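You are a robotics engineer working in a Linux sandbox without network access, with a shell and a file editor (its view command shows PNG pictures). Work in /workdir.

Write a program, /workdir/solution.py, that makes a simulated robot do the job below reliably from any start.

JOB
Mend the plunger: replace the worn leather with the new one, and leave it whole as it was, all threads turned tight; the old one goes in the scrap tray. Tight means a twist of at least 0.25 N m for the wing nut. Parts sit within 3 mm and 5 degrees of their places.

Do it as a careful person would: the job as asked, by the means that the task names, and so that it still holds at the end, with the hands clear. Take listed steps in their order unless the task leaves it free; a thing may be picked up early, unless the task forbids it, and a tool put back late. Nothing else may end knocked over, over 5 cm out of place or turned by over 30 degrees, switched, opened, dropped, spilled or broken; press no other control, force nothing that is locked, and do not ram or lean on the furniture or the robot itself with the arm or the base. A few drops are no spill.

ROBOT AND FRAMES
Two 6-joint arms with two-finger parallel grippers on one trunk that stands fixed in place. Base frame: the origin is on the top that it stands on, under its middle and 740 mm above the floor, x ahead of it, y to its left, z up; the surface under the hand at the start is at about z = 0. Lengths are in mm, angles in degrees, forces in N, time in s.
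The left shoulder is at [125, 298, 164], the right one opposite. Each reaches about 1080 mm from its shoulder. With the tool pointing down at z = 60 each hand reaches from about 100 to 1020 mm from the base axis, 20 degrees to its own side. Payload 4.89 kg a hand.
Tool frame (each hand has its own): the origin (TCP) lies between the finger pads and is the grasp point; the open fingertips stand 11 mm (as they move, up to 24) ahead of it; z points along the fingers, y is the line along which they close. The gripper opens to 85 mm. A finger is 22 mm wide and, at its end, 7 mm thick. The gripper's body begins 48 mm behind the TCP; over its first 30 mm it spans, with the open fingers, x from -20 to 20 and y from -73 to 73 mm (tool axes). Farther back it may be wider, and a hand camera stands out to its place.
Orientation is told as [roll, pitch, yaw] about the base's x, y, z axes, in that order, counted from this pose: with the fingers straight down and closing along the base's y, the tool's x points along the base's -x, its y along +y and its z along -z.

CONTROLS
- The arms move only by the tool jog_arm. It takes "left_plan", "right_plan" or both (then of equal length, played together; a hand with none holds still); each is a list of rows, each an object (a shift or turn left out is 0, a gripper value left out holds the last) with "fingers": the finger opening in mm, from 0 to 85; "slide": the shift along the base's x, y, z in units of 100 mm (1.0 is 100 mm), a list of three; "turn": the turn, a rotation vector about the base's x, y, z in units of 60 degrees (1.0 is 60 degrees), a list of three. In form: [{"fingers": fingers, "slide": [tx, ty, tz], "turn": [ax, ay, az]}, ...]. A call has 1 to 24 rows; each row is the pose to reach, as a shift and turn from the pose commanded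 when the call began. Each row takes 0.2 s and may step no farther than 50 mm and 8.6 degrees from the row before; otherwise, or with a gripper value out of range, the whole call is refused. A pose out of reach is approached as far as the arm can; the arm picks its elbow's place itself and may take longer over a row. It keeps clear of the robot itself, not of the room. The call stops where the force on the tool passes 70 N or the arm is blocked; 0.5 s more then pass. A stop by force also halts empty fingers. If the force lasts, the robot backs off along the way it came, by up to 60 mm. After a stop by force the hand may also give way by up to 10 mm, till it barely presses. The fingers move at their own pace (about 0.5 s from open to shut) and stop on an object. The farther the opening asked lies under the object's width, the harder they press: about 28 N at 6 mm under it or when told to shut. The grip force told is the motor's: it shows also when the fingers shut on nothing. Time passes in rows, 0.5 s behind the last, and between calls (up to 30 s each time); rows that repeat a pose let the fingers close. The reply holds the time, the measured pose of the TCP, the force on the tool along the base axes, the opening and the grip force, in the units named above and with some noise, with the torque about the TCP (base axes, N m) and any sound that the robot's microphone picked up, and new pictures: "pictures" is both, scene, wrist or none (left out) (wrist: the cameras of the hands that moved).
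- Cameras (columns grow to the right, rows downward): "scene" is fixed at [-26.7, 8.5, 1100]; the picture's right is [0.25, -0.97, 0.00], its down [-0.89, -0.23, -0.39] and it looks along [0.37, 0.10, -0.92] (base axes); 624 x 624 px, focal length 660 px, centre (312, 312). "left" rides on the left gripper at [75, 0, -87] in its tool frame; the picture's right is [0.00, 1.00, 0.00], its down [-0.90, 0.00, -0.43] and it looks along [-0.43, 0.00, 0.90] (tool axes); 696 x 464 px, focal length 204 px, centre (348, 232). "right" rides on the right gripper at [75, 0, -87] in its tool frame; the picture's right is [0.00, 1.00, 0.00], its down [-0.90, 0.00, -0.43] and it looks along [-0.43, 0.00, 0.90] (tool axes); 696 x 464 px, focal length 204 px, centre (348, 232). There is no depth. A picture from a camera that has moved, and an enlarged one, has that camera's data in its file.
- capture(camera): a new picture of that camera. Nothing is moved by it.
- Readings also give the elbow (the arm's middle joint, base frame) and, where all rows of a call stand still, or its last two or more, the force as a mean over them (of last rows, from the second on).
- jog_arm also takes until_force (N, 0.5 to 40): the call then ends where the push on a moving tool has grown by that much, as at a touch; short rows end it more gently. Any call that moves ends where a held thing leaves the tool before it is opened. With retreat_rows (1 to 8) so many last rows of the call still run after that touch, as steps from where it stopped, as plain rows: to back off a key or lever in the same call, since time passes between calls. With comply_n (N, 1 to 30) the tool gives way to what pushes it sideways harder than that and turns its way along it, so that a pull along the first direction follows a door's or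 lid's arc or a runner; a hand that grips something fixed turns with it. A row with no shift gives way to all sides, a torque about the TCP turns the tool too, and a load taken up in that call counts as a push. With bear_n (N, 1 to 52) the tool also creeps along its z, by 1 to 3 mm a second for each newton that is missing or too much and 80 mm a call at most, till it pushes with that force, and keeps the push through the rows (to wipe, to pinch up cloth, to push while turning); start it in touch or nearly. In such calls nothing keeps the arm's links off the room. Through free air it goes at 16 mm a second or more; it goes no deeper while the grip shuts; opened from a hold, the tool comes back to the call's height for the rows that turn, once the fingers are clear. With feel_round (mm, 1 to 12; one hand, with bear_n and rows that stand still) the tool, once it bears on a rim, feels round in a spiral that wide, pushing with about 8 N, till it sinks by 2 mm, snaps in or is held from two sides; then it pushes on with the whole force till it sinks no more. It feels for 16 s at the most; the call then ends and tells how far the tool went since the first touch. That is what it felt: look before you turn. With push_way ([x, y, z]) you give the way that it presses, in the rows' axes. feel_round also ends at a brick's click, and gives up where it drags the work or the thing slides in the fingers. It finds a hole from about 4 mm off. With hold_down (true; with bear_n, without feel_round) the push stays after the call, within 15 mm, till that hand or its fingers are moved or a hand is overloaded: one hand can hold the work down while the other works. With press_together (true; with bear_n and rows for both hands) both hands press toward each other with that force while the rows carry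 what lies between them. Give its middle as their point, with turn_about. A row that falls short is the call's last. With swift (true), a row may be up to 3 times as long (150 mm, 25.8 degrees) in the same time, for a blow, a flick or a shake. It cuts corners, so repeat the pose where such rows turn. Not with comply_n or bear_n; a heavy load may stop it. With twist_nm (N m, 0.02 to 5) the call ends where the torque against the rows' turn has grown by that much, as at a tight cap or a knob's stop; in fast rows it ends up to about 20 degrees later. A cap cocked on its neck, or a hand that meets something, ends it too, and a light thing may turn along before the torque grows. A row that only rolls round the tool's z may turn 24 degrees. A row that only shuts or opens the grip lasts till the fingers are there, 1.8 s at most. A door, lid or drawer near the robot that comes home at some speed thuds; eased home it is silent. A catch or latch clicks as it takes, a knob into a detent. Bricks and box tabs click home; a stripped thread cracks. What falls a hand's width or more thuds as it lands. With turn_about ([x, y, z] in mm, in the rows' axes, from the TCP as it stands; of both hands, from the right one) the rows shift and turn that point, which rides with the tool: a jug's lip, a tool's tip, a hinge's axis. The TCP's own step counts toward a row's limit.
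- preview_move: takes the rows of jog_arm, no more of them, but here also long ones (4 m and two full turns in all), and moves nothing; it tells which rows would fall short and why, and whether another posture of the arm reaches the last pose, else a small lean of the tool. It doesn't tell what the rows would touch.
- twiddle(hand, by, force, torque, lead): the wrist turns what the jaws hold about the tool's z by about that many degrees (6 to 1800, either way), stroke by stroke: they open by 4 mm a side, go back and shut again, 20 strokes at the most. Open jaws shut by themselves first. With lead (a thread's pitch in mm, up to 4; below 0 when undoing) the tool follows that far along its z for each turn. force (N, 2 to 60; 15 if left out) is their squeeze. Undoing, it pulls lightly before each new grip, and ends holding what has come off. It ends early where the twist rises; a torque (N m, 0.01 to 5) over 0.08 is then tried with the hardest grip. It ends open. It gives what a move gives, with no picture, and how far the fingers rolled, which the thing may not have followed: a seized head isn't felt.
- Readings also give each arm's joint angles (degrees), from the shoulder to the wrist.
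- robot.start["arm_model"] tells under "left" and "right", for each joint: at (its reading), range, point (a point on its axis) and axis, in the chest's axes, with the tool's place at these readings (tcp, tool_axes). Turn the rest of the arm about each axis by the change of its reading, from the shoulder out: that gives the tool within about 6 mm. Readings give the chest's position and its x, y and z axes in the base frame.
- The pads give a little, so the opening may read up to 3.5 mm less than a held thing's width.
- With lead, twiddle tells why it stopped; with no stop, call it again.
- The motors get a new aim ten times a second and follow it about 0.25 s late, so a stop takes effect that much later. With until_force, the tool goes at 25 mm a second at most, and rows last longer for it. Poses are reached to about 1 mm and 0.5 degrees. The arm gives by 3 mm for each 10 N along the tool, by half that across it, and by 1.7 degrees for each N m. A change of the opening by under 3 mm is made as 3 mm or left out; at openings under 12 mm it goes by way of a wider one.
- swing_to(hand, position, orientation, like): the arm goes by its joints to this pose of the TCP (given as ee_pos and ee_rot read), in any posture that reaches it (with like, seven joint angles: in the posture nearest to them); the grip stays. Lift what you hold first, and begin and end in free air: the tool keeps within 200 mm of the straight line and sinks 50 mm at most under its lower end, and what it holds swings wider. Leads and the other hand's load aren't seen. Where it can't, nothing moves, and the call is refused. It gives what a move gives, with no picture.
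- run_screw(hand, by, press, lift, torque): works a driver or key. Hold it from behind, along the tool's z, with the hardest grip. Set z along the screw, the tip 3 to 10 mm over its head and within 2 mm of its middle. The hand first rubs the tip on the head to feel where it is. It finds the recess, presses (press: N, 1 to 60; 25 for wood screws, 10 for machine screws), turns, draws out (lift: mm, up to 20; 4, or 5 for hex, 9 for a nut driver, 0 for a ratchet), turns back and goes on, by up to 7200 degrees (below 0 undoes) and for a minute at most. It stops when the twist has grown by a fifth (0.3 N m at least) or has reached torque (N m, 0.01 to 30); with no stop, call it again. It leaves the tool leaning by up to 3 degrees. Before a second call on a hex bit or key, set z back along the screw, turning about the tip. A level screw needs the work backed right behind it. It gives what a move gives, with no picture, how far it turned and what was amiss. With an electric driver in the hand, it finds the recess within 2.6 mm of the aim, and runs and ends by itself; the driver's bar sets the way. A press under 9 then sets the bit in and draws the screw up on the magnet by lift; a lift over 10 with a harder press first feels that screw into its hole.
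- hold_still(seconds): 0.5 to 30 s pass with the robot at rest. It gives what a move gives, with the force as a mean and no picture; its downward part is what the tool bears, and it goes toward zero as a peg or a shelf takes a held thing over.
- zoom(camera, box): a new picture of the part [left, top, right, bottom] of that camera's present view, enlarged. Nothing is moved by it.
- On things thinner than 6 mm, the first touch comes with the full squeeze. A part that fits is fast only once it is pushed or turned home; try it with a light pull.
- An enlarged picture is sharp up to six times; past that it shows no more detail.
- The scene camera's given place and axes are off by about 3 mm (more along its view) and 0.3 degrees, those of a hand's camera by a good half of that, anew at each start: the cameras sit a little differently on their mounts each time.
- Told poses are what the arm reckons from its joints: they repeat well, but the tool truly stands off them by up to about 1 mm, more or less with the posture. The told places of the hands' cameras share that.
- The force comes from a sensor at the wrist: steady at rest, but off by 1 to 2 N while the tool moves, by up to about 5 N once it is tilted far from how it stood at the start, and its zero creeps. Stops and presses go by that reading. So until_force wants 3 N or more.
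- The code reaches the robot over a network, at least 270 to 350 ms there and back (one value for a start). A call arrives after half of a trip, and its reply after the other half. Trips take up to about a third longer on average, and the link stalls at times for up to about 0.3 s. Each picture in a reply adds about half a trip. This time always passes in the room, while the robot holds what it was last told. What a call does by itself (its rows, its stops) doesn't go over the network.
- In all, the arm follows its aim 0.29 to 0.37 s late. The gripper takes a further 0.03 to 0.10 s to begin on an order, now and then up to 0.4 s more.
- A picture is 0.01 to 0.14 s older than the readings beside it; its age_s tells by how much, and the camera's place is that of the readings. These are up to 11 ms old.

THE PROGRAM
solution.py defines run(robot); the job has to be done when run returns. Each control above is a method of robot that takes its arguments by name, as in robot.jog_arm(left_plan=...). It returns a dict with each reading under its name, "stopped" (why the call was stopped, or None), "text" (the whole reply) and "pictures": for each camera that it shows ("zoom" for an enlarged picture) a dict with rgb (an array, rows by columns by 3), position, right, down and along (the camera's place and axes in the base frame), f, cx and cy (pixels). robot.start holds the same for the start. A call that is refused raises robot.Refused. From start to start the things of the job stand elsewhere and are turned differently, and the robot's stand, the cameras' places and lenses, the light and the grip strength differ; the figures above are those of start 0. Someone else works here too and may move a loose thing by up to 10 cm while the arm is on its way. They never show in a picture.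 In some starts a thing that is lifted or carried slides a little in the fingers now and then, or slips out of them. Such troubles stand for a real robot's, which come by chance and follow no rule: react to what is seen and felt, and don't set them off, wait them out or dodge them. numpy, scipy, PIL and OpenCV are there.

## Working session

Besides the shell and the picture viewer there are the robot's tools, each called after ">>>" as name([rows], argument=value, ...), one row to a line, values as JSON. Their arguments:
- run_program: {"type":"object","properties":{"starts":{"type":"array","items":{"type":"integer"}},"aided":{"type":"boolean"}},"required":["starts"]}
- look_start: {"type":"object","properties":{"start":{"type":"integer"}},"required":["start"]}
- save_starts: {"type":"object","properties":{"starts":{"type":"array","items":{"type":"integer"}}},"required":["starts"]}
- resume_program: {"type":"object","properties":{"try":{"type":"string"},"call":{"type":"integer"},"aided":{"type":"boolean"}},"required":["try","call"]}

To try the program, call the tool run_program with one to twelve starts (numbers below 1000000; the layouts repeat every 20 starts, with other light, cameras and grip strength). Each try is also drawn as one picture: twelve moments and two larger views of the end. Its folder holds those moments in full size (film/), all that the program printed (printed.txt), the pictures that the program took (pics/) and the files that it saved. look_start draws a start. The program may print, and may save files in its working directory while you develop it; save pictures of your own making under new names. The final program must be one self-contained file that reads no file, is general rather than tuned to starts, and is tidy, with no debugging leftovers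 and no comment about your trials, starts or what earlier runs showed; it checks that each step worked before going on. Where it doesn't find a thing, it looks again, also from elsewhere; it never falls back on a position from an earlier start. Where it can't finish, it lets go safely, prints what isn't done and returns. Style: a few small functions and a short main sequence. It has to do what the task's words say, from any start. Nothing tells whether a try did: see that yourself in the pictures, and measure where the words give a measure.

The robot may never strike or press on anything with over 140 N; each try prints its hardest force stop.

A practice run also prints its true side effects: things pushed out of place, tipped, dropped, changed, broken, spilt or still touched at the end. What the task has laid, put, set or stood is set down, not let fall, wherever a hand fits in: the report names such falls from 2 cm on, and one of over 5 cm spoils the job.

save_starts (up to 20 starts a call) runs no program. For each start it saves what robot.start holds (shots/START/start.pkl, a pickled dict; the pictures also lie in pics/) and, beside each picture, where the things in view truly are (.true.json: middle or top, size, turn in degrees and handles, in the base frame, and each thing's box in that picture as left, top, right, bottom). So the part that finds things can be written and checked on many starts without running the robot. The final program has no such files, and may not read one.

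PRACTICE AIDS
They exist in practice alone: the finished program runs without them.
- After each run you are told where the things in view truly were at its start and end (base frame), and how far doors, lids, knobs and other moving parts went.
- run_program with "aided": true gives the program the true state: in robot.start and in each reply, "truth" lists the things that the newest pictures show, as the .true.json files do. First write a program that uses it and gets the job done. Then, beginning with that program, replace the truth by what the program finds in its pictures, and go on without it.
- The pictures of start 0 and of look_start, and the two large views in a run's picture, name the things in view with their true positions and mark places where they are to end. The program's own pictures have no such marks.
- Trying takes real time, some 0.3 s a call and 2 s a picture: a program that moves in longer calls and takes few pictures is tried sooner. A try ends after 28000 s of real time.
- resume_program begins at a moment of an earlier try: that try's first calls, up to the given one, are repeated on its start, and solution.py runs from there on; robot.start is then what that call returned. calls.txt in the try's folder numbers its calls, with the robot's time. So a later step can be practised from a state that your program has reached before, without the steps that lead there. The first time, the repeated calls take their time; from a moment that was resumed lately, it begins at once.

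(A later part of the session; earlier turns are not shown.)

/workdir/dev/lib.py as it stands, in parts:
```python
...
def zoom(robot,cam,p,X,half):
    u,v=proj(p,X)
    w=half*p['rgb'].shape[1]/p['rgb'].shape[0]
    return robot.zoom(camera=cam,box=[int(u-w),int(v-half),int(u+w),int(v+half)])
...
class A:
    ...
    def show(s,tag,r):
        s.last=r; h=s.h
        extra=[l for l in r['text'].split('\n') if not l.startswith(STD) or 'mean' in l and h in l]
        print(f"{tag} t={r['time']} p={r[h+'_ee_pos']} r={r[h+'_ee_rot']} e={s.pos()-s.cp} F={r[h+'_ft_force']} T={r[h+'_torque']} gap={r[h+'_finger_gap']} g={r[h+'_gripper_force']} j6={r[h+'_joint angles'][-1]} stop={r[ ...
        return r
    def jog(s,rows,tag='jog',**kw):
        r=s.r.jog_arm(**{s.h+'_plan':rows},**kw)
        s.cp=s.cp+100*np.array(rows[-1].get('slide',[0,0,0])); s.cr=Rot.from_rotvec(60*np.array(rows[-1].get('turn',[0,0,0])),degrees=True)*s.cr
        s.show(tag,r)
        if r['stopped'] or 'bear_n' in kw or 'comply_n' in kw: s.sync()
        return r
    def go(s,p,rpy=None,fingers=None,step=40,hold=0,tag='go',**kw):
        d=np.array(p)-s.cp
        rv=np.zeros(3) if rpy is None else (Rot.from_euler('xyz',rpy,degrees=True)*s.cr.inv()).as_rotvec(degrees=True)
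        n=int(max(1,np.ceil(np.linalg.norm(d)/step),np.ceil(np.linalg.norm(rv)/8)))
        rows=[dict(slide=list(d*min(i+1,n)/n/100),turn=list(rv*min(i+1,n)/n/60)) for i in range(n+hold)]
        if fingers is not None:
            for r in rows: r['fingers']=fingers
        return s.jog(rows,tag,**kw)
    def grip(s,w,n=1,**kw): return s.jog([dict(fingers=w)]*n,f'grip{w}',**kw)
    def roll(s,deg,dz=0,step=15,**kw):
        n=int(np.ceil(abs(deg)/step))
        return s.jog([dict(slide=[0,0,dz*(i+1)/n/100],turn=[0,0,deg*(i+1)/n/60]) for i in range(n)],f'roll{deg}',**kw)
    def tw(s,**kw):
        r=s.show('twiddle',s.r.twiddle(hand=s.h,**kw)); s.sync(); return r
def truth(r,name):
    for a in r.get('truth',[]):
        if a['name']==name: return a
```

>>> resume_program(try="004_start15", call=12, aided=true)

```text
start 15: the program ran to its end; ended at 212 s after 13 calls; force stops 0; side effects: wp nut is still touched; picture: runs/005_start15/film.png
truly, at the start (base frame, mm): new leather middle [282.0, -234.0, 9.0], turned -107.0 degrees; follower plate middle [255.0, -100.0, 119.0], turned -90.0 degrees; wing nut middle [255.0, -100.0, 138.0], turned -90.0 degrees; worn leather middle [255.0, -100.0, 103.0], turned -90.0 degrees; scrap top [235.0, 140.0, 4.0], turned -90.0 degrees; leaflet middle [539.0, -44.0, 133.0], turned -83.0 degrees
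truly, at the end (base frame, mm): new leather middle [282.0, -234.0, 9.0], turned -107.0 degrees; follower plate middle [255.0, -100.0, 119.0], turned -90.0 degrees; wing nut middle [255.0, -100.0, 182.0], turned -81.0 degrees; worn leather middle [255.0, -100.0, 103.0], turned -90.0 degrees; scrap top [235.0, 140.0, 4.0], turned -90.0 degrees; leaflet middle [539.0, -44.0, 133.0], turned -83.0 degrees; scrap tray middle [235.0, 140.0, 14.0], turned -90.0 degrees
twiddle t=84.1 p=[254.0, -99.9, 159.6] r=[0.4, -0.1, 179.4] e=[-1.   0.2  1.9] F=[0.0, -0.3, -0.2] T=[0.03, 0.02, -0.02] gap=68.0 g=0.1 j6=-141.4 stop=None right_mean force: [-0.11, -0.18, -0.18] fingers rolled: -360.0 strokes: 3
{'name': 'wing nut', 'centre': [255.0, -100.0, 142.0], 'size': [47.0, 21.0, 24.0], 'yaw': 89.0, 'tilt': 0, 'foot_top_z': [130.0, 154.0]}
twiddle t=119.0 p=[255.0, -100.2, 161.7] r=[-0.2, 0.0, 179.4] e=[ 1.  -0.3  2.1] F=[-0.1, -0.8, -0.5] T=[0.09, 0.0, 0.0] gap=68.0 g=0.0 j6=-141.9 stop=None right_mean force: [-0.15, -0.71, -0.64] fingers rolled: -360.0 strokes: 3
{'name': 'wing nut', 'centre': [255.0, -100.0, 144.0], 'size': [47.0, 21.0, 24.0], 'yaw': 89.0, 'tilt': 0, 'foot_top_z': [132.0, 156.0]}
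twiddle t=153.6 p=[254.5, -100.0, 163.8] r=[0.3, -0.2, 179.5] e=[-0.5  0.2  2.1] F=[0.1, 0.2, 0.0] T=[-0.04, 0.0, -0.01] gap=68.0 g=0.1 j6=-141.7 stop=None right_mean force: [-0.06, 0.08, -0.08] fingers rolled: -360.0 strokes: 3
{'name': 'wing nut', 'centre': [255.0, -100.0, 145.0], 'size': [47.0, 21.0, 24.0], 'yaw': 89.0, 'tilt': 0, 'foot_top_z': [133.0, 157.0]}
twiddle t=188.4 p=[254.7, -100.0, 165.6] r=[0.0, 0.0, 179.3] e=[0.2 0.  1.8] F=[0.1, -0.5, -0.1] T=[0.06, 0.01, 0.02] gap=68.0 g=0.0 j6=-141.6 stop=None right_mean force: [-0.01, -0.46, -0.14] fingers rolled: -360.0 strokes: 3
{'name': 'wing nut', 'centre': [255.0, -100.0, 147.0], 'size': [47.0, 21.0, 24.0], 'yaw': 89.0, 'tilt': 0, 'foot_top_z': [135.0, 159.0]}
twiddle t=207.2 p=[254.5, -100.0, 171.8] r=[0.1, -0.1, -170.6] e=[-0.2  0.   6.2] F=[-0.2, -0.5, -0.6] T=[0.05, -0.03, 0.0] gap=46.7 g=33.6 j6=-151.7 stop=it has come off its thread and is still held fingers rolled: -190.0 strokes: 2 stopped: it has come off its thread and is still held
{'name': 'wing nut', 'centre': [255.0, -100.0, 152.0], 'size': [47.0, 21.0, 24.0], 'yaw': -81.0, 'tilt': 0, 'foot_top_z': [140.0, 164.0]}
go t=210.7 p=[254.5, -100.1, 202.4] r=[0.1, -0.1, -170.6] e=[ 0.  -0.1  0.6] F=[-0.6, -0.2, -0.8] T=[0.0, -0.07, -0.01] gap=46.7 g=32.6 j6=-151.7 stop=None
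{'name': 'wing nut', 'centre': [255.0, -100.0, 183.0], 'size': [47.0, 21.0, 24.0], 'yaw': -81.0, 'tilt': 0, 'foot_top_z': [171.0, 195.0]}
```

```bash
cd /workdir; ls runs/005_start15/pics; cat runs/005_start15/calls.txt | tail -14; cat > dev/mont.py <<'E'
import sys
from PIL import Image, ImageDraw
def mont(files,out,cols=2,scale=1.0):
    ims=[Image.open(f).convert('RGB') for f in files]
    ims=[i.resize((int(i.width*scale),int(i.height*scale)),Image.LANCZOS) for i in ims]
    w=max(i.width for i in ims); h=max(i.height for i in ims)
    W=Image.new('RGB',(w*cols,h*((len(ims)+cols-1)//cols)))
    for k,(i,f) in enumerate(zip(ims,files)):
        ImageDraw.Draw(i).text((4,4),f.replace('runs/','').replace('/pics',''),fill=(255,255,0))
        W.paste(i,((k%cols)*w,(k//cols)*h))
    W.save(out)
if __name__=='__main__':
    mont(sys.argv[3:],'/workdir/pics/m.png',int(sys.argv[1]),float(sys.argv[2]))
E
python3 dev/mont.py 2 1 runs/005_start15/pics/*zoom.png
```

```text
020_right.json
020_right.png
023_right.json
023_right.png
026_right.json
026_right.png
029_right.json
029_right.png
032_right.json
032_right.png
033_zoom.json
033_zoom.png
034_right.json
034_right.png
035_zoom.json
035_zoom.png
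12 49.3 s twiddle
13 84.1 s twiddle
14 84.5 s capture
15 119.0 s twiddle
16 119.4 s capture
17 153.6 s twiddle
18 154.1 s capture
19 188.4 s twiddle
20 188.8 s capture
21 207.2 s twiddle
22 207.7 s capture
23 208.3 s zoom
24 210.7 s jog_arm
25 211.3 s zoom
```

View /workdir/pics/m.png

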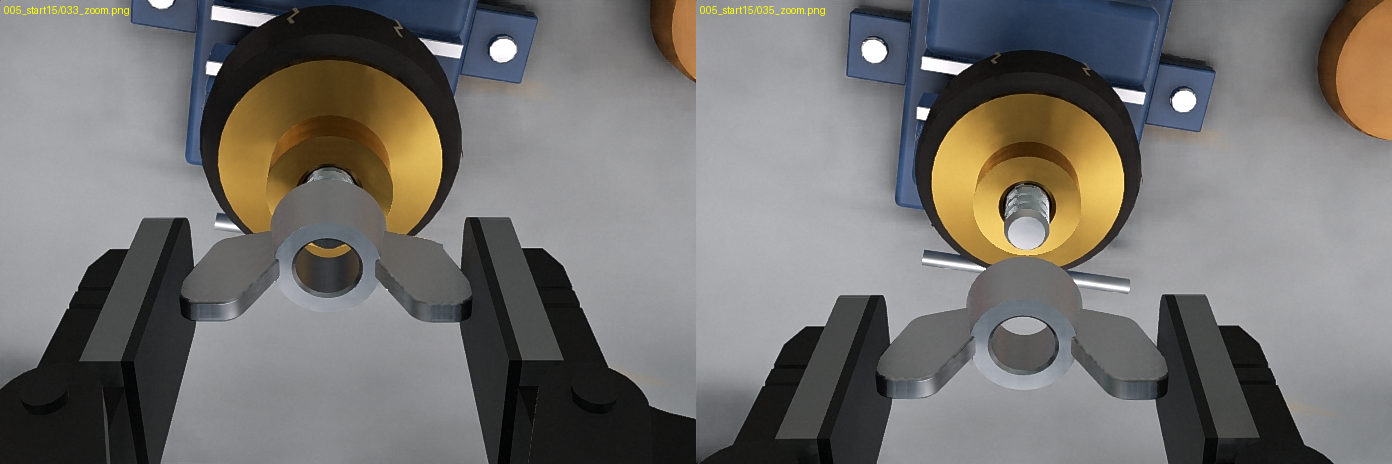

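```bash
cd /workdir; cat > dev/e3.py <<'E'
def run(robot):
    s=robot.start
    c=np.array([255,-100,138.])
    a=A(robot,'right')
    def cap():
        r=robot.capture(camera='right'); print(truth(r,'wing nut')); return r
    r=a.go([254.5,-100,174],step=10)
    r=a.go([254.5,-100,160],step=1,until_force=4); cap()
    r=a.jog([{}]*5,bear_n=8); cap()
    r=a.roll(90,step=10,bear_n=8); cap()
    r=a.roll(-180,step=10,bear_n=8); cap()
    r=a.roll(-120,step=10,bear_n=8); cap()
    r=a.go(a.cp+[0,0,4],step=1,until_force=6); cap()
    for k in range(8):
        r=a.tw(by=1800,force=20,lead=1.5,torque=0.4)
        r=cap()
        if a.last['stopped']: break
    zoom(robot,'right',r['pictures']['right'],c,60)
E
cat dev/lib.py dev/e3.py > solution.py
```

```text
(no output)
```

>>> resume_program(try="005_start15", call=24, aided=true)

```text
start 15: the program ran to its end; ended at 765 s after 30 calls; force stops 0; side effects: none; picture: runs/006_start15/film.png
truly, at the start (base frame, mm): new leather middle [282.0, -234.0, 9.0], turned -107.0 degrees; follower plate middle [255.0, -100.0, 119.0], turned -90.0 degrees; wing nut middle [255.0, -100.0, 138.0], turned -90.0 degrees; worn leather middle [255.0, -100.0, 103.0], turned -90.0 degrees; scrap top [235.0, 140.0, 4.0], turned -90.0 degrees; leaflet middle [539.0, -44.0, 133.0], turned -83.0 degrees
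truly, at the end (base frame, mm): new leather middle [282.0, -234.0, 9.0], turned -107.0 degrees; follower plate middle [255.0, -100.0, 119.0], turned -90.0 degrees; wing nut middle [255.0, -100.0, 146.0], turned -85.0 degrees; worn leather middle [255.0, -100.0, 103.0], turned -90.0 degrees; scrap top [235.0, 140.0, 4.0], turned -90.0 degrees; scrap tray middle [235.0, 140.0, 14.0], turned -90.0 degrees; leaflet middle [539.0, -44.0, 133.0], turned -83.0 degrees
=[0.0, -0.1, -0.1] T=[-0.01, -0.02, 0.01] gap=27.3 g=0.0 j6=153.9 stop=None right_mean force: [-0.04, -0.21, -0.12] fingers rolled: 1080.0 strokes: 7
{'name': 'wing nut', 'centre': [255.0, -100.0, 146.0], 'size': [47.0, 21.0, 24.0], 'yaw': -139.0, 'tilt': 0, 'foot_top_z': [134.0, 158.0]}
twiddle t=441.8 p=[255.1, -100.0, 166.2] r=[-0.6, -0.3, -116.6] e=[-0.1  0.   0.4] F=[0.0, 0.2, 0.1] T=[-0.07, -0.02, 0.02] gap=25.9 g=0.1 j6=154.0 stop=None right_mean force: [0.02, 0.33, 0.15] fingers rolled: 1080.0 strokes: 7
{'name': 'wing nut', 'centre': [255.0, -100.0, 146.0], 'size': [47.0, 21.0, 24.0], 'yaw': -139.0, 'tilt': 0, 'foot_top_z': [134.0, 158.0]}
twiddle t=501.7 p=[254.8, -100.2, 166.3] r=[-0.3, 0.1, -116.3] e=[-0.3 -0.2  0.1] F=[-0.5, 0.1, -0.3] T=[-0.03, -0.07, 0.0] gap=25.9 g=0.1 j6=153.8 stop=None right_mean force: [-0.37, 0.07, -0.15] fingers rolled: 900.0 strokes: 6
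{'name': 'wing nut', 'centre': [255.0, -100.0, 146.0], 'size': [47.0, 21.0, 24.0], 'yaw': -139.0, 'tilt': 0, 'foot_top_z': [134.0, 158.0]}
twiddle t=573.2 p=[254.8, -100.2, 166.2] r=[-0.2, -0.1, -116.4] e=[ 0.   0.  -0.1] F=[-0.5, 0.4, 0.1] T=[-0.08, -0.08, 0.02] gap=25.9 g=0.1 j6=154.0 stop=None right_mean force: [-0.53, 0.18, 0.05] fingers rolled: 1080.0 strokes: 7
{'name': 'wing nut', 'centre': [255.0, -100.0, 146.0], 'size': [47.0, 21.0, 24.0], 'yaw': -140.0, 'tilt': 0, 'foot_top_z': [134.0, 158.0]}
twiddle t=633.5 p=[254.8, -100.1, 166.2] r=[-0.1, -0.2, -116.2] e=[0.  0.1 0. ] F=[-0.2, -0.2, 0.4] T=[0.0, -0.02, 0.01] gap=25.9 g=0.1 j6=153.9 stop=None right_mean force: [-0.03, -0.19, 0.35] fingers rolled: 900.0 strokes: 6
{'name': 'wing nut', 'centre': [255.0, -100.0, 146.0], 'size': [47.0, 21.0, 24.0], 'yaw': -139.0, 'tilt': 0, 'foot_top_z': [134.0, 158.0]}
twiddle t=703.5 p=[255.1, -100.3, 166.5] r=[-0.8, 0.3, -116.0] e=[ 0.3 -0.2  0.3] F=[-0.7, -0.3, -0.1] T=[0.03, -0.09, 0.02] gap=25.9 g=0.1 j6=153.1 stop=None right_mean force: [-0.62, -0.23, -0.01] fingers rolled: 1080.0 strokes: 7
{'name': 'wing nut', 'centre': [255.0, -100.0, 146.0], 'size': [47.0, 21.0, 24.0], 'yaw': -139.0, 'tilt': 0, 'foot_top_z': [134.0, 158.0]}
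twiddle t=763.4 p=[254.9, -100.3, 166.6] r=[-0.1, 0.5, -85.7] e=[-0.2  0.   0.1] F=[-0.5, 0.3, 0.3] T=[-0.07, -0.07, 0.01] gap=25.9 g=0.0 j6=123.1 stop=None right_mean force: [-0.45, 0.39, 0.44] fingers rolled: 541.0 strokes: 5
{'name': 'wing nut', 'centre': [255.0, -100.0, 146.0], 'size': [47.0, 21.0, 24.0], 'yaw': -85.0, 'tilt': 0, 'foot_top_z': [134.0, 158.0]}
```

```bash
cd /workdir; cut -c1-330 runs/006_start15/printed.txt | head -22 | sed "s/'size': \[[^]]*\], //; s/'name': //"
```

```text
go t=212.5 p=[254.6, -100.0, 173.4] r=[0.1, -0.1, -170.6] e=[ 0.1  0.  -0.6] F=[0.0, -0.1, -0.5] T=[-0.02, 0.0, 0.02] gap=46.7 g=33.0 j6=-151.6 stop=None
go t=215.1 p=[254.5, -100.0, 167.3] r=[0.1, -0.1, -170.6] e=[0.  0.  7.3] F=[-0.5, -0.4, 0.2] T=[0.02, -0.07, 0.02] gap=46.7 g=32.6 j6=-151.7 stop=stopped in row 9 (right hand): the force on the tool changed by as much as was asked; the commanded pose now lies on the row's line, as far along as the tool got stopped in row 9 (rig
{'wing nut', 'centre': [255.0, -100.0, 147.0], 'yaw': -81.0, 'tilt': 0, 'foot_top_z': [135.0, 159.0]}
jog t=217.7 p=[254.5, -100.0, 167.3] r=[0.1, -0.1, -170.6] e=[0. 0. 0.] F=[-2.3, -1.7, 8.1] T=[-0.02, -0.05, 0.01] gap=46.7 g=33.1 j6=-151.7 stop=None right_mean force: [-1.99, -1.33, 7.2]
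{'wing nut', 'centre': [255.0, -100.0, 147.0], 'yaw': -81.0, 'tilt': 0, 'foot_top_z': [135.0, 159.0]}
roll90 t=220.2 p=[254.8, -99.7, 164.8] r=[0.2, 0.0, -146.6] e=[ 0.3  0.3 -2.5] F=[3.3, -3.8, 1.0] T=[0.04, -0.05, 0.02] gap=20.5 g=6.1 j6=-175.5 stop=stopped in row 4 (right hand): the held thing left the tool; the commanded pose is now the measured one right hand out of reach, approached as far as the arm can: row 3 (row 3: joi
{'wing nut', 'centre': [255.0, -100.0, 147.0], 'yaw': -121.0, 'tilt': 0, 'foot_top_z': [135.0, 159.0]}
roll-180 t=225.4 p=[254.9, -100.1, 164.4] r=[-0.3, 0.0, 33.6] e=[ 0.1 -0.4 -0.4] F=[0.7, -5.0, 8.1] T=[-0.15, -0.17, 0.06] gap=17.6 g=32.5 j6=4.3 stop=None
{'wing nut', 'centre': [255.0, -100.0, 147.0], 'yaw': 58.0, 'tilt': 0, 'foot_top_z': [135.0, 159.0]}
roll-120 t=229.4 p=[254.8, -99.8, 164.0] r=[0.3, -0.5, -86.6] e=[-0.1  0.3 -0.4] F=[1.1, -5.1, 8.0] T=[-0.11, 0.04, 0.07] gap=17.6 g=32.5 j6=124.7 stop=None
{'wing nut', 'centre': [255.0, -100.0, 146.0], 'yaw': -63.0, 'tilt': 0, 'foot_top_z': [134.0, 158.0]}
go t=231.9 p=[254.8, -99.8, 164.0] r=[0.2, -0.5, -86.6] e=[ 0.  0. -4.] F=[0.3, -2.8, -2.1] T=[-0.08, -0.01, 0.06] gap=17.6 g=32.9 j6=124.7 stop=None
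{'wing nut', 'centre': [255.0, -100.0, 146.0], 'yaw': -63.0, 'tilt': 0, 'foot_top_z': [134.0, 158.0]}
twiddle t=301.5 p=[255.0, -99.8, 164.7] r=[-0.5, -0.8, -116.5] e=[ 0.2  0.  -3.3] F=[-0.3, -0.4, 0.0] T=[0.04, -0.04, 0.02] gap=27.3 g=0.0 j6=154.1 stop=None right_mean force: [-0.26, -0.35, 0.08] fingers rolled: 1110.0 strokes: 7
{'wing nut', 'centre': [255.0, -100.0, 146.0], 'yaw': -140.0, 'tilt': 0, 'foot_top_z': [134.0, 158.0]}
twiddle t=371.6 p=[255.2, -100.0, 165.8] r=[-0.9, -0.5, -116.7] e=[ 0.2 -0.2  1.1] F=[0.0, -0.1, -0.1] T=[-0.01, -0.02, 0.01] gap=27.3 g=0.0 j6=153.9 stop=None right_mean force: [-0.04, -0.21, -0.12] fingers rolled: 1080.0 strokes: 7
{'wing nut', 'centre': [255.0, -100.0, 146.0], 'yaw': -139.0, 'tilt': 0, 'foot_top_z': [134.0, 158.0]}
twiddle t=441.8 p=[255.1, -100.0, 166.2] r=[-0.6, -0.3, -116.6] e=[-0.1  0.   0.4] F=[0.0, 0.2, 0.1] T=[-0.07, -0.02, 0.02] gap=25.9 g=0.1 j6=154.0 stop=None right_mean force: [0.02, 0.33, 0.15] fingers rolled: 1080.0 strokes: 7
{'wing nut', 'centre': [255.0, -100.0, 146.0], 'yaw': -139.0, 'tilt': 0, 'foot_top_z': [134.0, 158.0]}
twiddle t=501.7 p=[254.8, -100.2, 166.3] r=[-0.3, 0.1, -116.3] e=[-0.3 -0.2  0.1] F=[-0.5, 0.1, -0.3] T=[-0.03, -0.07, 0.0] gap=25.9 g=0.1 j6=153.8 stop=None right_mean force: [-0.37, 0.07, -0.15] fingers rolled: 900.0 strokes: 6
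{'wing nut', 'centre': [255.0, -100.0, 146.0], 'yaw': -139.0, 'tilt': 0, 'foot_top_z': [134.0, 158.0]}
twiddle t=573.2 p=[254.8, -100.2, 166.2] r=[-0.2, -0.1, -116.4] e=[ 0.   0.  -0.1] F=[-0.5, 0.4, 0.1] T=[-0.08, -0.08, 0.02] gap=25.9 g=0.1 j6=154.0 stop=None right_mean force: [-0.53, 0.18, 0.05] fingers rolled: 1080.0 strokes: 7
```

```bash
cd /workdir; python3 - <<'E'
s=open('dev/lib.py').read()
s=s.replace("""stop={r['stopped']}",*extra)""","""stop={str(r['stopped'])[:60]}",*[e[:150] for e in extra if not e.startswith('stopped in')])""")
s+='''
def tr(r,*names):
    for a in r.get('truth',[]):
        if a['name'] in names: print('   TRUE',a['name'],a.get('centre'),'yaw',a.get('yaw'),'tilt',a.get('tilt'),a.get('foot_top_z'))
'''
open('dev/lib.py','w').write(s)
E
cat > dev/e3.py <<'E'
def run(robot):
    s=robot.start
    c=np.array([255,-100,138.])
    a=A(robot,'right')
    def cap():
        r=robot.capture(camera='right'); tr(r,'wing nut'); return r
    r=a.go([254.5,-100,174],step=10)
    r=a.go([254.5,-100,160],step=1,until_force=4); cap()
    r=a.roll(-60,step=10,bear_n=5); cap()
    r=a.roll(-60,step=10,bear_n=5); cap()
    r=a.roll(-180,step=15,bear_n=5); cap()
    z=a.cp.copy()
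    r=a.go(a.cp+[0,0,5],step=1,until_force=8,hold=3); cap()
    a.go(z+[0,0,0.5])
    for k in range(14):
        a.grip(62)
        a.roll(180,step=22.5)
        a.grip(38)
        r=a.roll(-180,dz=-0.75,step=10,twist_nm=0.15)
        if r['stopped']: break
    cap()
    for k in range(6):
        r=a.roll(-3,step=1); 
    r=cap()
    zoom(robot,'right',r['pictures']['right'],c,60)
E
cat dev/lib.py dev/e3.py > solution.py
```

```text
(no output)
```

>>> resume_program(try="005_start15", call=24, aided=true)

```text
start 15: the program ran to its end; ended at 352 s after 65 calls; force stops 0; side effects: wp nut is still touched; picture: runs/007_start15/film.png
truly, at the start (base frame, mm): new leather middle [282.0, -234.0, 9.0], turned -107.0 degrees; follower plate middle [255.0, -100.0, 119.0], turned -90.0 degrees; wing nut middle [255.0, -100.0, 138.0], turned -90.0 degrees; worn leather middle [255.0, -100.0, 103.0], turned -90.0 degrees; scrap top [235.0, 140.0, 4.0], turned -90.0 degrees; leaflet middle [539.0, -44.0, 133.0], turned -83.0 degrees
truly, at the end (base frame, mm): new leather middle [282.0, -234.0, 9.0], turned -107.0 degrees; follower plate middle [255.0, -100.0, 119.0], turned -90.0 degrees; wing nut middle [255.0, -100.0, 138.0], turned -93.0 degrees; worn leather middle [255.0, -100.0, 103.0], turned -90.0 degrees; scrap top [235.0, 140.0, 4.0], turned -90.0 degrees; scrap tray middle [235.0, 140.0, 14.0], turned -90.0 degrees; leaflet middle [539.0, -44.0, 133.0], turned -83.0 degrees
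r=[-0.1, -0.3, -110.4] e=[0.   0.3  0.05] F=[-0.3, -0.1, -0.2] T=[-0.01, -0.05, 0.02] gap=62.4 g=0.1 j6=148.2 stop=None right_mean force: [-0.27, 0.02, -0.24]
roll180 t=325.8 p=[254.4, -100.2, 159.2] r=[0.1, -0.2, 69.8] e=[-0.3   0.1  -0.65] F=[-0.3, 0.2, -0.2] T=[-0.06, -0.05, 0.03] gap=62.4 g=0.0 j6=-32.2 stop=None
grip38 t=327.1 p=[254.7, -100.3, 159.6] r=[0.1, -0.2, 69.6] e=[ 0.    0.   -0.25] F=[-0.1, 0.5, 0.3] T=[-0.11, -0.08, 0.02] gap=46.7 g=28.8 j6=-32.1 stop=None right_mean force: [0.11, 0.15, 0.77]
roll-180 t=331.7 p=[254.8, -99.9, 158.8] r=[-0.1, -0.3, -110.4] e=[ 0.1  0.4 -0.3] F=[0.7, -0.3, 0.0] T=[-0.01, 0.08, 0.02] gap=46.7 g=29.6 j6=148.2 stop=None
grip62 t=333.1 p=[254.8, -99.9, 158.8] r=[-0.1, -0.3, -110.4] e=[ 0.1  0.4 -0.3] F=[0.5, 0.0, 0.1] T=[-0.04, 0.05, 0.02] gap=62.4 g=0.1 j6=148.2 stop=None right_mean force: [0.6, -0.02, 0.07]
roll180 t=335.7 p=[254.4, -100.1, 158.4] r=[0.2, -0.2, 69.6] e=[-0.3  0.2 -0.7] F=[-0.1, 0.7, -0.4] T=[-0.12, -0.02, 0.0] gap=62.4 g=0.0 j6=-32.0 stop=None
grip38 t=337.1 p=[254.7, -100.2, 158.8] r=[0.1, -0.2, 69.4] e=[ 0.   0.1 -0.3] F=[0.0, 0.5, -0.2] T=[-0.11, -0.04, 0.03] gap=46.7 g=29.6 j6=-31.9 stop=None right_mean force: [0.08, 0.27, -0.06]
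roll-180 t=339.8 p=[254.6, -100.1, 158.4] r=[0.0, -0.2, -2.3] e=[-0.1   0.2   0.05] F=[0.7, 0.7, -0.1] T=[-0.27, 0.03, -0.06] gap=46.7 g=29.1 j6=40.1 stop=stopped in row 9 (right hand): the torque grew by the amount
   TRUE wing nut [255.0, -100.0, 138.0] yaw -88.0 tilt 0 [126.0, 150.0]
roll-3 t=342.0 p=[254.6, -100.1, 158.4] r=[-0.1, -0.2, -4.6] e=[0. 0. 0.] F=[0.5, 1.1, 0.3] T=[-0.05, -0.05, 0.21] gap=46.7 g=29.1 j6=42.5 stop=None
roll-3 t=343.6 p=[254.6, -100.1, 158.4] r=[-0.1, -0.2, -7.3] e=[0. 0. 0.] F=[0.0, -0.7, 0.3] T=[-0.01, -0.01, 0.31] gap=46.7 g=28.7 j6=45.2 stop=None
roll-3 t=345.2 p=[254.5, -100.0, 158.3] r=[-0.1, -0.3, -10.7] e=[-0.1  0.1 -0.1] F=[0.3, 0.2, -0.5] T=[-0.07, 0.01, 0.28] gap=46.7 g=28.4 j6=48.6 stop=None
roll-3 t=346.8 p=[254.4, -100.0, 158.3] r=[-0.1, -0.3, -13.6] e=[-0.2  0.1 -0.1] F=[-0.1, -0.1, 0.1] T=[0.01, -0.03, 0.22] gap=46.7 g=27.9 j6=51.5 stop=None
roll-3 t=348.5 p=[254.3, -100.0, 158.3] r=[-0.1, -0.3, -16.9] e=[-0.3  0.1 -0.1] F=[0.2, 0.3, -0.2] T=[-0.07, -0.01, 0.14] gap=46.4 g=27.4 j6=54.8 stop=None
roll-3 t=350.7 p=[254.3, -99.9, 158.2] r=[-0.1, -0.3, -20.1] e=[-0.3  0.2 -0.2] F=[-0.2, -0.2, 0.5] T=[0.0, -0.03, 0.05] gap=45.9 g=20.2 j6=58.0 stop=None
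   TRUE wing nut [255.0, -100.0, 138.0] yaw -93.0 tilt 0 [126.0, 150.0]
```

```bash
cd /workdir; grep -v -e '^grip62' -e '^roll180' runs/007_start15/printed.txt | cut -c1-260
```

```text
go t=212.5 p=[254.5, -100.0, 173.8] r=[0.1, -0.1, -170.6] e=[ 0.   0.  -0.2] F=[0.0, -0.1, -0.3] T=[-0.01, -0.01, 0.03] gap=46.7 g=33.0 j6=-151.7 stop=None
go t=215.1 p=[254.5, -100.0, 167.4] r=[0.1, -0.1, -170.6] e=[0.  0.  7.4] F=[-0.7, 0.0, 0.2] T=[-0.04, -0.09, 0.01] gap=46.7 g=32.6 j6=-151.6 stop=stopped in row 9 (right hand): the force on the tool changed
   TRUE wing nut [255.0, -100.0, 147.0] yaw -81.0 tilt 0 [135.0, 159.0]
roll-60 t=217.9 p=[254.6, -99.9, 167.1] r=[0.1, 0.0, 129.3] e=[ 0.1  0.1 -0.3] F=[-1.6, -0.6, 5.6] T=[-0.1, -0.08, 0.06] gap=46.7 g=32.4 j6=-91.6 stop=None
   TRUE wing nut [255.0, -100.0, 147.0] yaw -141.0 tilt 0 [135.0, 159.0]
roll-60 t=220.7 p=[254.7, -100.0, 166.8] r=[0.1, 0.1, 69.5] e=[ 0.1 -0.1 -0.3] F=[-0.4, -0.5, 3.5] T=[-0.02, 0.01, 0.06] gap=46.7 g=32.7 j6=-31.8 stop=None
   TRUE wing nut [255.0, -100.0, 147.0] yaw 159.0 tilt 0 [135.0, 159.0]
roll-180 t=224.7 p=[254.7, -100.3, 166.1] r=[-0.1, -0.1, -110.5] e=[ 0.  -0.3 -0.7] F=[-1.3, -0.7, 5.8] T=[-0.1, 0.01, 0.07] gap=46.7 g=32.4 j6=148.2 stop=None
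   TRUE wing nut [255.0, -100.0, 146.0] yaw -21.0 tilt 0 [134.0, 158.0]
go t=227.6 p=[254.7, -100.3, 166.1] r=[-0.1, -0.1, -110.4] e=[ 0.  0. -5.] F=[-0.3, -0.1, -0.2] T=[-0.04, -0.02, -0.01] gap=46.7 g=32.8 j6=148.1 stop=stopped in row 6 (right hand): the force on the tool changed
   TRUE wing nut [255.0, -100.0, 146.0] yaw -21.0 tilt 0 [134.0, 158.0]
go t=229.4 p=[254.7, -100.3, 166.1] r=[-0.1, -0.1, -110.4] e=[ 0.   0.  -0.5] F=[0.1, 0.4, -3.0] T=[-0.02, -0.06, -0.01] gap=46.7 g=32.8 j6=148.1 stop=None
grip38 t=235.2 p=[254.9, -100.1, 166.9] r=[0.1, -0.2, 69.6] e=[0.2 0.2 0.3] F=[0.9, 0.1, 0.1] T=[0.03, 0.24, 0.03] gap=46.7 g=29.1 j6=-32.0 stop=None right_mean force: [0.19, -0.13, 0.72]
roll-180 t=239.8 p=[254.8, -100.1, 166.2] r=[0.0, -0.1, -110.5] e=[0.1  0.2  0.35] F=[-0.2, 0.0, -0.3] T=[-0.04, -0.03, 0.05] gap=46.7 g=29.4 j6=148.2 stop=None
grip38 t=245.2 p=[254.8, -100.0, 166.3] r=[-0.2, -0.3, 69.7] e=[0.1  0.3  0.45] F=[-0.4, -0.2, -0.1] T=[0.01, -0.07, 0.0] gap=46.7 g=28.9 j6=-32.0 stop=None right_mean force: [-0.31, -0.01, 0.53]
roll-180 t=250.2 p=[254.8, -100.2, 165.5] r=[-0.2, -0.3, -110.5] e=[0.1 0.1 0.4] F=[-0.4, 0.1, 0.6] T=[-0.02, -0.11, 0.07] gap=46.7 g=28.8 j6=148.2 stop=None
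grip38 t=255.6 p=[254.8, -100.0, 165.7] r=[0.1, -0.2, 69.4] e=[0.1 0.3 0.6] F=[-0.5, -0.9, 3.1] T=[0.03, -0.01, 0.01] gap=46.7 g=28.8 j6=-31.8 stop=None right_mean force: [-0.19, -0.51, 1.36]
roll-180 t=260.6 p=[254.7, -100.2, 165.0] r=[-0.1, -0.1, -110.6] e=[0.   0.1  0.65] F=[-0.9, -0.7, 2.2] T=[0.04, -0.08, 0.06] gap=46.7 g=28.9 j6=148.3 stop=None
grip38 t=266.3 p=[254.7, -100.0, 164.2] r=[0.0, -0.3, 69.7] e=[ 0.    0.3  -0.15] F=[-0.2, 0.0, 0.2] T=[-0.03, -0.05, 0.02] gap=46.7 g=29.0 j6=-32.1 stop=None right_mean force: [-0.07, -0.21, 0.51]
roll-180 t=270.9 p=[254.6, -100.1, 163.4] r=[-0.1, -0.2, -110.4] e=[-0.1  0.2 -0.2] F=[-0.5, -0.1, 0.0] T=[-0.02, -0.08, 0.05] gap=46.7 g=29.1 j6=148.1 stop=None
grip38 t=276.5 p=[254.7, -100.1, 163.6] r=[0.2, -0.1, 69.6] e=[0.  0.2 0. ] F=[-0.2, -0.1, 0.2] T=[-0.01, -0.05, 0.02] gap=46.7 g=28.6 j6=-32.1 stop=None right_mean force: [-0.27, -0.35, 0.8]
roll-180 t=281.1 p=[254.6, -100.4, 162.9] r=[0.0, -0.1, -110.4] e=[-0.1  -0.1   0.05] F=[-0.4, -0.1, -0.1] T=[-0.02, -0.03, 0.04] gap=46.7 g=29.2 j6=148.1 stop=None
grip38 t=286.8 p=[254.9, -100.1, 162.8] r=[-0.1, -0.1, 69.5] e=[ 0.2   0.2  -0.05] F=[-0.1, -0.2, -0.3] T=[-0.01, -0.03, 0.02] gap=46.7 g=29.5 j6=-31.8 stop=None right_mean force: [0.05, -0.18, 0.03]
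roll-180 t=291.4 p=[255.0, -100.1, 162.1] r=[-0.2, -0.2, -110.4] e=[0.3 0.2 0. ] F=[0.2, -0.4, 0.3] T=[-0.01, 0.04, 0.04] gap=46.7 g=29.5 j6=148.1 stop=None
grip38 t=297.0 p=[254.7, -100.0, 162.2] r=[0.0, -0.1, 69.6] e=[0.  0.3 0.1] F=[0.0, -0.4, -0.1] T=[0.02, -0.04, 0.01] gap=46.7 g=29.4 j6=-32.0 stop=None right_mean force: [-0.14, -0.41, 0.12]
roll-180 t=301.6 p=[254.6, -100.2, 161.4] r=[-0.1, -0.3, -110.4] e=[-0.1   0.1   0.05] F=[-0.3, -0.3, -0.1] T=[0.01, -0.03, 0.04] gap=46.7 g=29.2 j6=148.2 stop=None
grip38 t=307.0 p=[254.7, -100.4, 161.5] r=[0.2, -0.2, 69.4] e=[ 0.   -0.1   0.15] F=[0.0, -0.6, 0.2] T=[0.06, -0.02, 0.03] gap=46.7 g=29.3 j6=-31.9 stop=None right_mean force: [-0.03, -0.69, 0.62]
roll-180 t=311.6 p=[254.8, -100.1, 160.7] r=[0.0, -0.2, -110.5] e=[0.1 0.2 0.1] F=[-0.9, -0.4, -0.3] T=[-0.01, -0.13, 0.06] gap=46.7 g=28.8 j6=148.3 stop=None
grip38 t=317.1 p=[254.6, -100.2, 160.7] r=[0.0, -0.3, 69.7] e=[-0.1  0.1  0.1] F=[0.3, -0.3, 0.1] T=[0.02, -0.04, 0.03] gap=46.7 g=29.1 j6=-32.1 stop=None right_mean force: [0.65, -0.33, 0.28]
roll-180 t=321.8 p=[254.7, -100.1, 159.9] r=[-0.1, -0.3, -110.4] e=[0.   0.2  0.05] F=[-0.4, -0.2, -0.3] T=[-0.02, -0.04, 0.02] gap=46.7 g=29.0 j6=148.2 stop=None
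grip38 t=327.1 p=[254.7, -100.3, 159.6] r=[0.1, -0.2, 69.6] e=[ 0.    0.   -0.25] F=[-0.1, 0.5, 0.3] T=[-0.11, -0.08, 0.02] gap=46.7 g=28.8 j6=-32.1 stop=None right_mean force: [0.11, 0.15, 0.77]
roll-180 t=331.7 p=[254.8, -99.9, 158.8] r=[-0.1, -0.3, -110.4] e=[ 0.1  0.4 -0.3] F=[0.7, -0.3, 0.0] T=[-0.01, 0.08, 0.02] gap=46.7 g=29.6 j6=148.2 stop=None
grip38 t=337.1 p=[254.7, -100.2, 158.8] r=[0.1, -0.2, 69.4] e=[ 0.   0.1 -0.3] F=[0.0, 0.5, -0.2] T=[-0.11, -0.04, 0.03] gap=46.7 g=29.6 j6=-31.9 stop=None right_mean force: [0.08, 0.27, -0.06]
roll-180 t=339.8 p=[254.6, -100.1, 158.4] r=[0.0, -0.2, -2.3] e=[-0.1   0.2   0.05] F=[0.7, 0.7, -0.1] T=[-0.27, 0.03, -0.06] gap=46.7 g=29.1 j6=40.1 stop=stopped in row 9 (right hand): the torque grew by the amount
   TRUE wing nut [255.0, -100.0, 138.0] yaw -88.0 tilt 0 [126.0, 150.0]
roll-3 t=342.0 p=[254.6, -100.1, 158.4] r=[-0.1, -0.2, -4.6] e=[0. 0. 0.] F=[0.5, 1.1, 0.3] T=[-0.05, -0.05, 0.21] gap=46.7 g=29.1 j6=42.5 stop=None
roll-3 t=343.6 p=[254.6, -100.1, 158.4] r=[-0.1, -0.2, -7.3] e=[0. 0. 0.] F=[0.0, -0.7, 0.3] T=[-0.01, -0.01, 0.31] gap=46.7 g=28.7 j6=45.2 stop=None
roll-3 t=345.2 p=[254.5, -100.0, 158.3] r=[-0.1, -0.3, -10.7] e=[-0.1  0.1 -0.1] F=[0.3, 0.2, -0.5] T=[-0.07, 0.01, 0.28] gap=46.7 g=28.4 j6=48.6 stop=None
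roll-3 t=346.8 p=[254.4, -100.0, 158.3] r=[-0.1, -0.3, -13.6] e=[-0.2  0.1 -0.1] F=[-0.1, -0.1, 0.1] T=[0.01, -0.03, 0.22] gap=46.7 g=27.9 j6=51.5 stop=None
roll-3 t=348.5 p=[254.3, -100.0, 158.3] r=[-0.1, -0.3, -16.9] e=[-0.3  0.1 -0.1] F=[0.2, 0.3, -0.2] T=[-0.07, -0.01, 0.14] gap=46.4 g=27.4 j6=54.8 stop=None
roll-3 t=350.7 p=[254.3, -99.9, 158.2] r=[-0.1, -0.3, -20.1] e=[-0.3  0.2 -0.2] F=[-0.2, -0.2, 0.5] T=[0.0, -0.03, 0.05] gap=45.9 g=20.2 j6=58.0 stop=None
   TRUE wing nut [255.0, -100.0, 138.0] yaw -93.0 tilt 0 [126.0, 150.0]
```

```bash
cd /workdir; cat > dev/e4.py <<'E'
def run(robot):
    s=robot.start
    c=np.array([255,-100,138.])
    a=A(robot,'right')
    ALL=('wing nut','follower plate','worn leather','new leather')
    def cap(X=None,h=60,*n):
        r=robot.capture(camera='right'); tr(r,*(n or ALL))
        if X is not None: zoom(robot,'right',r['pictures']['right'],X,h)
        return r
    a.roll(-189.4,step=20)
    a.go([360,-220,200],(0,0,0))
    a.go([360,-220,45])
    a.go([360,-220,25],step=1,until_force=3)
    a.grip(62); a.go([360,-220,80]); cap([360,-220,10],60,'wing nut')
    a.go([360,-220,200])
    a.go([255,-100,200],fingers=40)
    a.go([255,-100,140],step=15,hold=1)
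    a.grip(15,2); cap([255,-100,120],60,'follower plate')
    for k in range(3): a.go(a.cp+[0,0,2],step=1,hold=2)
    a.go([255,-100,185],step=5); cap([255,-100,150],70,'follower plate')
    a.go([170,-210,185])
    a.go([170,-210,40])
    a.go([170,-210,20],step=1,until_force=3)
    a.grip(45); a.go([170,-210,80]); cap([170,-210,10],60,'follower plate')
    a.go([170,-210,185])
    a.go([255,-100,185],fingers=75); cap([255,-100,112],60,'worn leather')
    a.go([255,-100,115],step=15,hold=1)
    a.grip(50,2); cap([255,-100,112],80,'worn leather')
    for k in range(8): a.go(a.cp+[0,0,2],step=1,hold=2)
    a.go([255,-100,185],step=5); cap([255,-100,170],90,'worn leather')
    a.go([235,140,185])
    a.go([235,140,40])
    a.go([235,140,15],step=1,until_force=3)
    a.grip(70); a.go([235,140,100]); cap([235,140,10],90,'worn leather')
    a.go([235,140,185])
    a.go([255,-100,185],fingers=75); cap([255,-100,112],60,'worn leather')
    a.go([282,-234,185])
    a.go([282,-234,70]); cap([282,-234,18],60,'new leather')
    a.go([282,-234,22],step=15,hold=1)
    a.grip(50,2); cap([282,-234,18],90,'new leather')
    a.go([282,-234,185])
    a.go([255,-100,170]); cap([255,-100,160],90,'new leather')
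E
cat dev/lib.py dev/e4.py > solution.py
```

```text
(no output)
```

>>> resume_program(try="005_start15", call=24, aided=true)

```text
start 15: the program crashed; ended at 286 s after 49 calls; force stops 0; side effects: none; picture: runs/008_start15/film.png
truly, at the start (base frame, mm): new leather middle [282.0, -234.0, 9.0], turned -107.0 degrees; follower plate middle [255.0, -100.0, 119.0], turned -90.0 degrees; wing nut middle [255.0, -100.0, 138.0], turned -90.0 degrees; worn leather middle [255.0, -100.0, 103.0], turned -90.0 degrees; scrap top [235.0, 140.0, 4.0], turned -90.0 degrees; leaflet middle [539.0, -44.0, 133.0], turned -83.0 degrees
truly, at the end (base frame, mm): new leather middle [282.0, -234.0, 9.0], turned -107.0 degrees; follower plate middle [170.0, -210.0, 8.0], turned -90.0 degrees; wing nut middle [360.0, -220.0, 12.0], turned 89.0 degrees; worn leather middle [255.0, -100.0, 103.0], turned -90.0 degrees; scrap top [235.0, 140.0, 4.0], turned -90.0 degrees; scrap tray middle [235.0, 140.0, 14.0], turned -90.0 degrees; leaflet middle [539.0, -44.0, 133.0], turned -83.0 degrees
ht_mean force: [-0.63, -0.43, -0.24]
go t=267.7 p=[254.4, -100.1, 142.1] r=[0.1, -0.1, -0.1] e=[-0.6 -0.1 21.1] F=[-0.3, 0.0, 0.4] T=[-0.03, -0.04, 0.0] gap=50.5 g=0.1 j6=37.8 stop=None right_mean force: [-0.31, -0.17, 0.33]
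go t=269.5 p=[254.4, -100.1, 144.0] r=[0.1, -0.1, -0.1] e=[-0.6 -0.1 21. ] F=[0.0, 0.1, -0.7] T=[-0.04, 0.0, 0.01] gap=50.5 g=0.1 j6=37.8 stop=None right_mean force: [0.06, -0.08, -0.43]
go t=271.3 p=[254.4, -99.9, 146.3] r=[0.1, -0.1, -0.1] e=[-0.6  0.1 21.3] F=[-0.3, 0.2, -0.4] T=[-0.06, -0.05, 0.0] gap=50.5 g=0.1 j6=37.8 stop=None right_mean force: [-0.39, 0.18, -0.41]
go t=273.1 p=[254.4, -100.2, 148.3] r=[0.1, -0.1, -0.1] e=[-0.6 -0.2 21.3] F=[-0.4, -0.2, 0.0] T=[0.0, -0.06, 0.0] gap=50.5 g=0.0 j6=37.8 stop=None right_mean force: [-0.49, -0.13, -0.16]
go t=274.8 p=[254.4, -100.1, 150.4] r=[0.1, -0.1, -0.1] e=[-0.6 -0.1 21.4] F=[-0.2, -0.3, -0.2] T=[0.02, -0.03, -0.01] gap=50.5 g=0.0 j6=37.8 stop=None right_mean force: [-0.27, -0.51, -0.25]
go t=276.7 p=[254.5, -100.1, 152.2] r=[0.1, -0.1, -0.1] e=[-0.5 -0.1 21.2] F=[-0.4, -0.6, -0.4] T=[0.08, -0.06, -0.02] gap=50.5 g=0.1 j6=37.8 stop=None right_mean force: [-0.32, -0.58, -0.34]
go t=279.9 p=[254.5, -100.2, 206.2] r=[0.1, -0.1, -0.1] e=[-0.5 -0.2 21.2] F=[-0.1, -0.1, -0.7] T=[0.0, -0.02, 0.0] gap=50.5 g=0.1 j6=37.8 stop=None
   TRUE worn leather [255.0, -100.0, 103.0] yaw -90.0 tilt 0 [94.0, 112.0]
go t=283.4 p=[234.3, 140.6, 206.0] r=[-0.2, -0.1, -0.1] e=[-0.7  0.6 21. ] F=[0.1, 0.5, 0.3] T=[-0.1, -0.02, 0.02] gap=50.5 g=0.0 j6=59.7 stop=None
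go t=285.2 p=[234.7, 140.1, 60.5] r=[0.0, -0.1, -0.1] e=[-0.3  0.1 20.5] F=[-0.3, 0.1, -0.3] T=[-0.03, -0.05, 0.03] gap=50.0 g=0.1 j6=59.6 stop=None
Traceback (most recent call last):
  File "solution.py", line 84, in run
    a.go([235,140,15],step=1,until_force=3)
    ~~~~^^^^^^^^^^^^^^^^^^^^^^^^^^^^^^^^^^^
  File "solution.py", line 38, in go
    return s.jog(rows,tag,**kw)
           ~~~~~^^^^^^^^^^^^^^^
  File "solution.py", line 26, in jog
    r=s.r.jog_arm(**{s.h+'_plan':rows},**kw)
Refused: the rows must be a list of 1 to 24 entries
```

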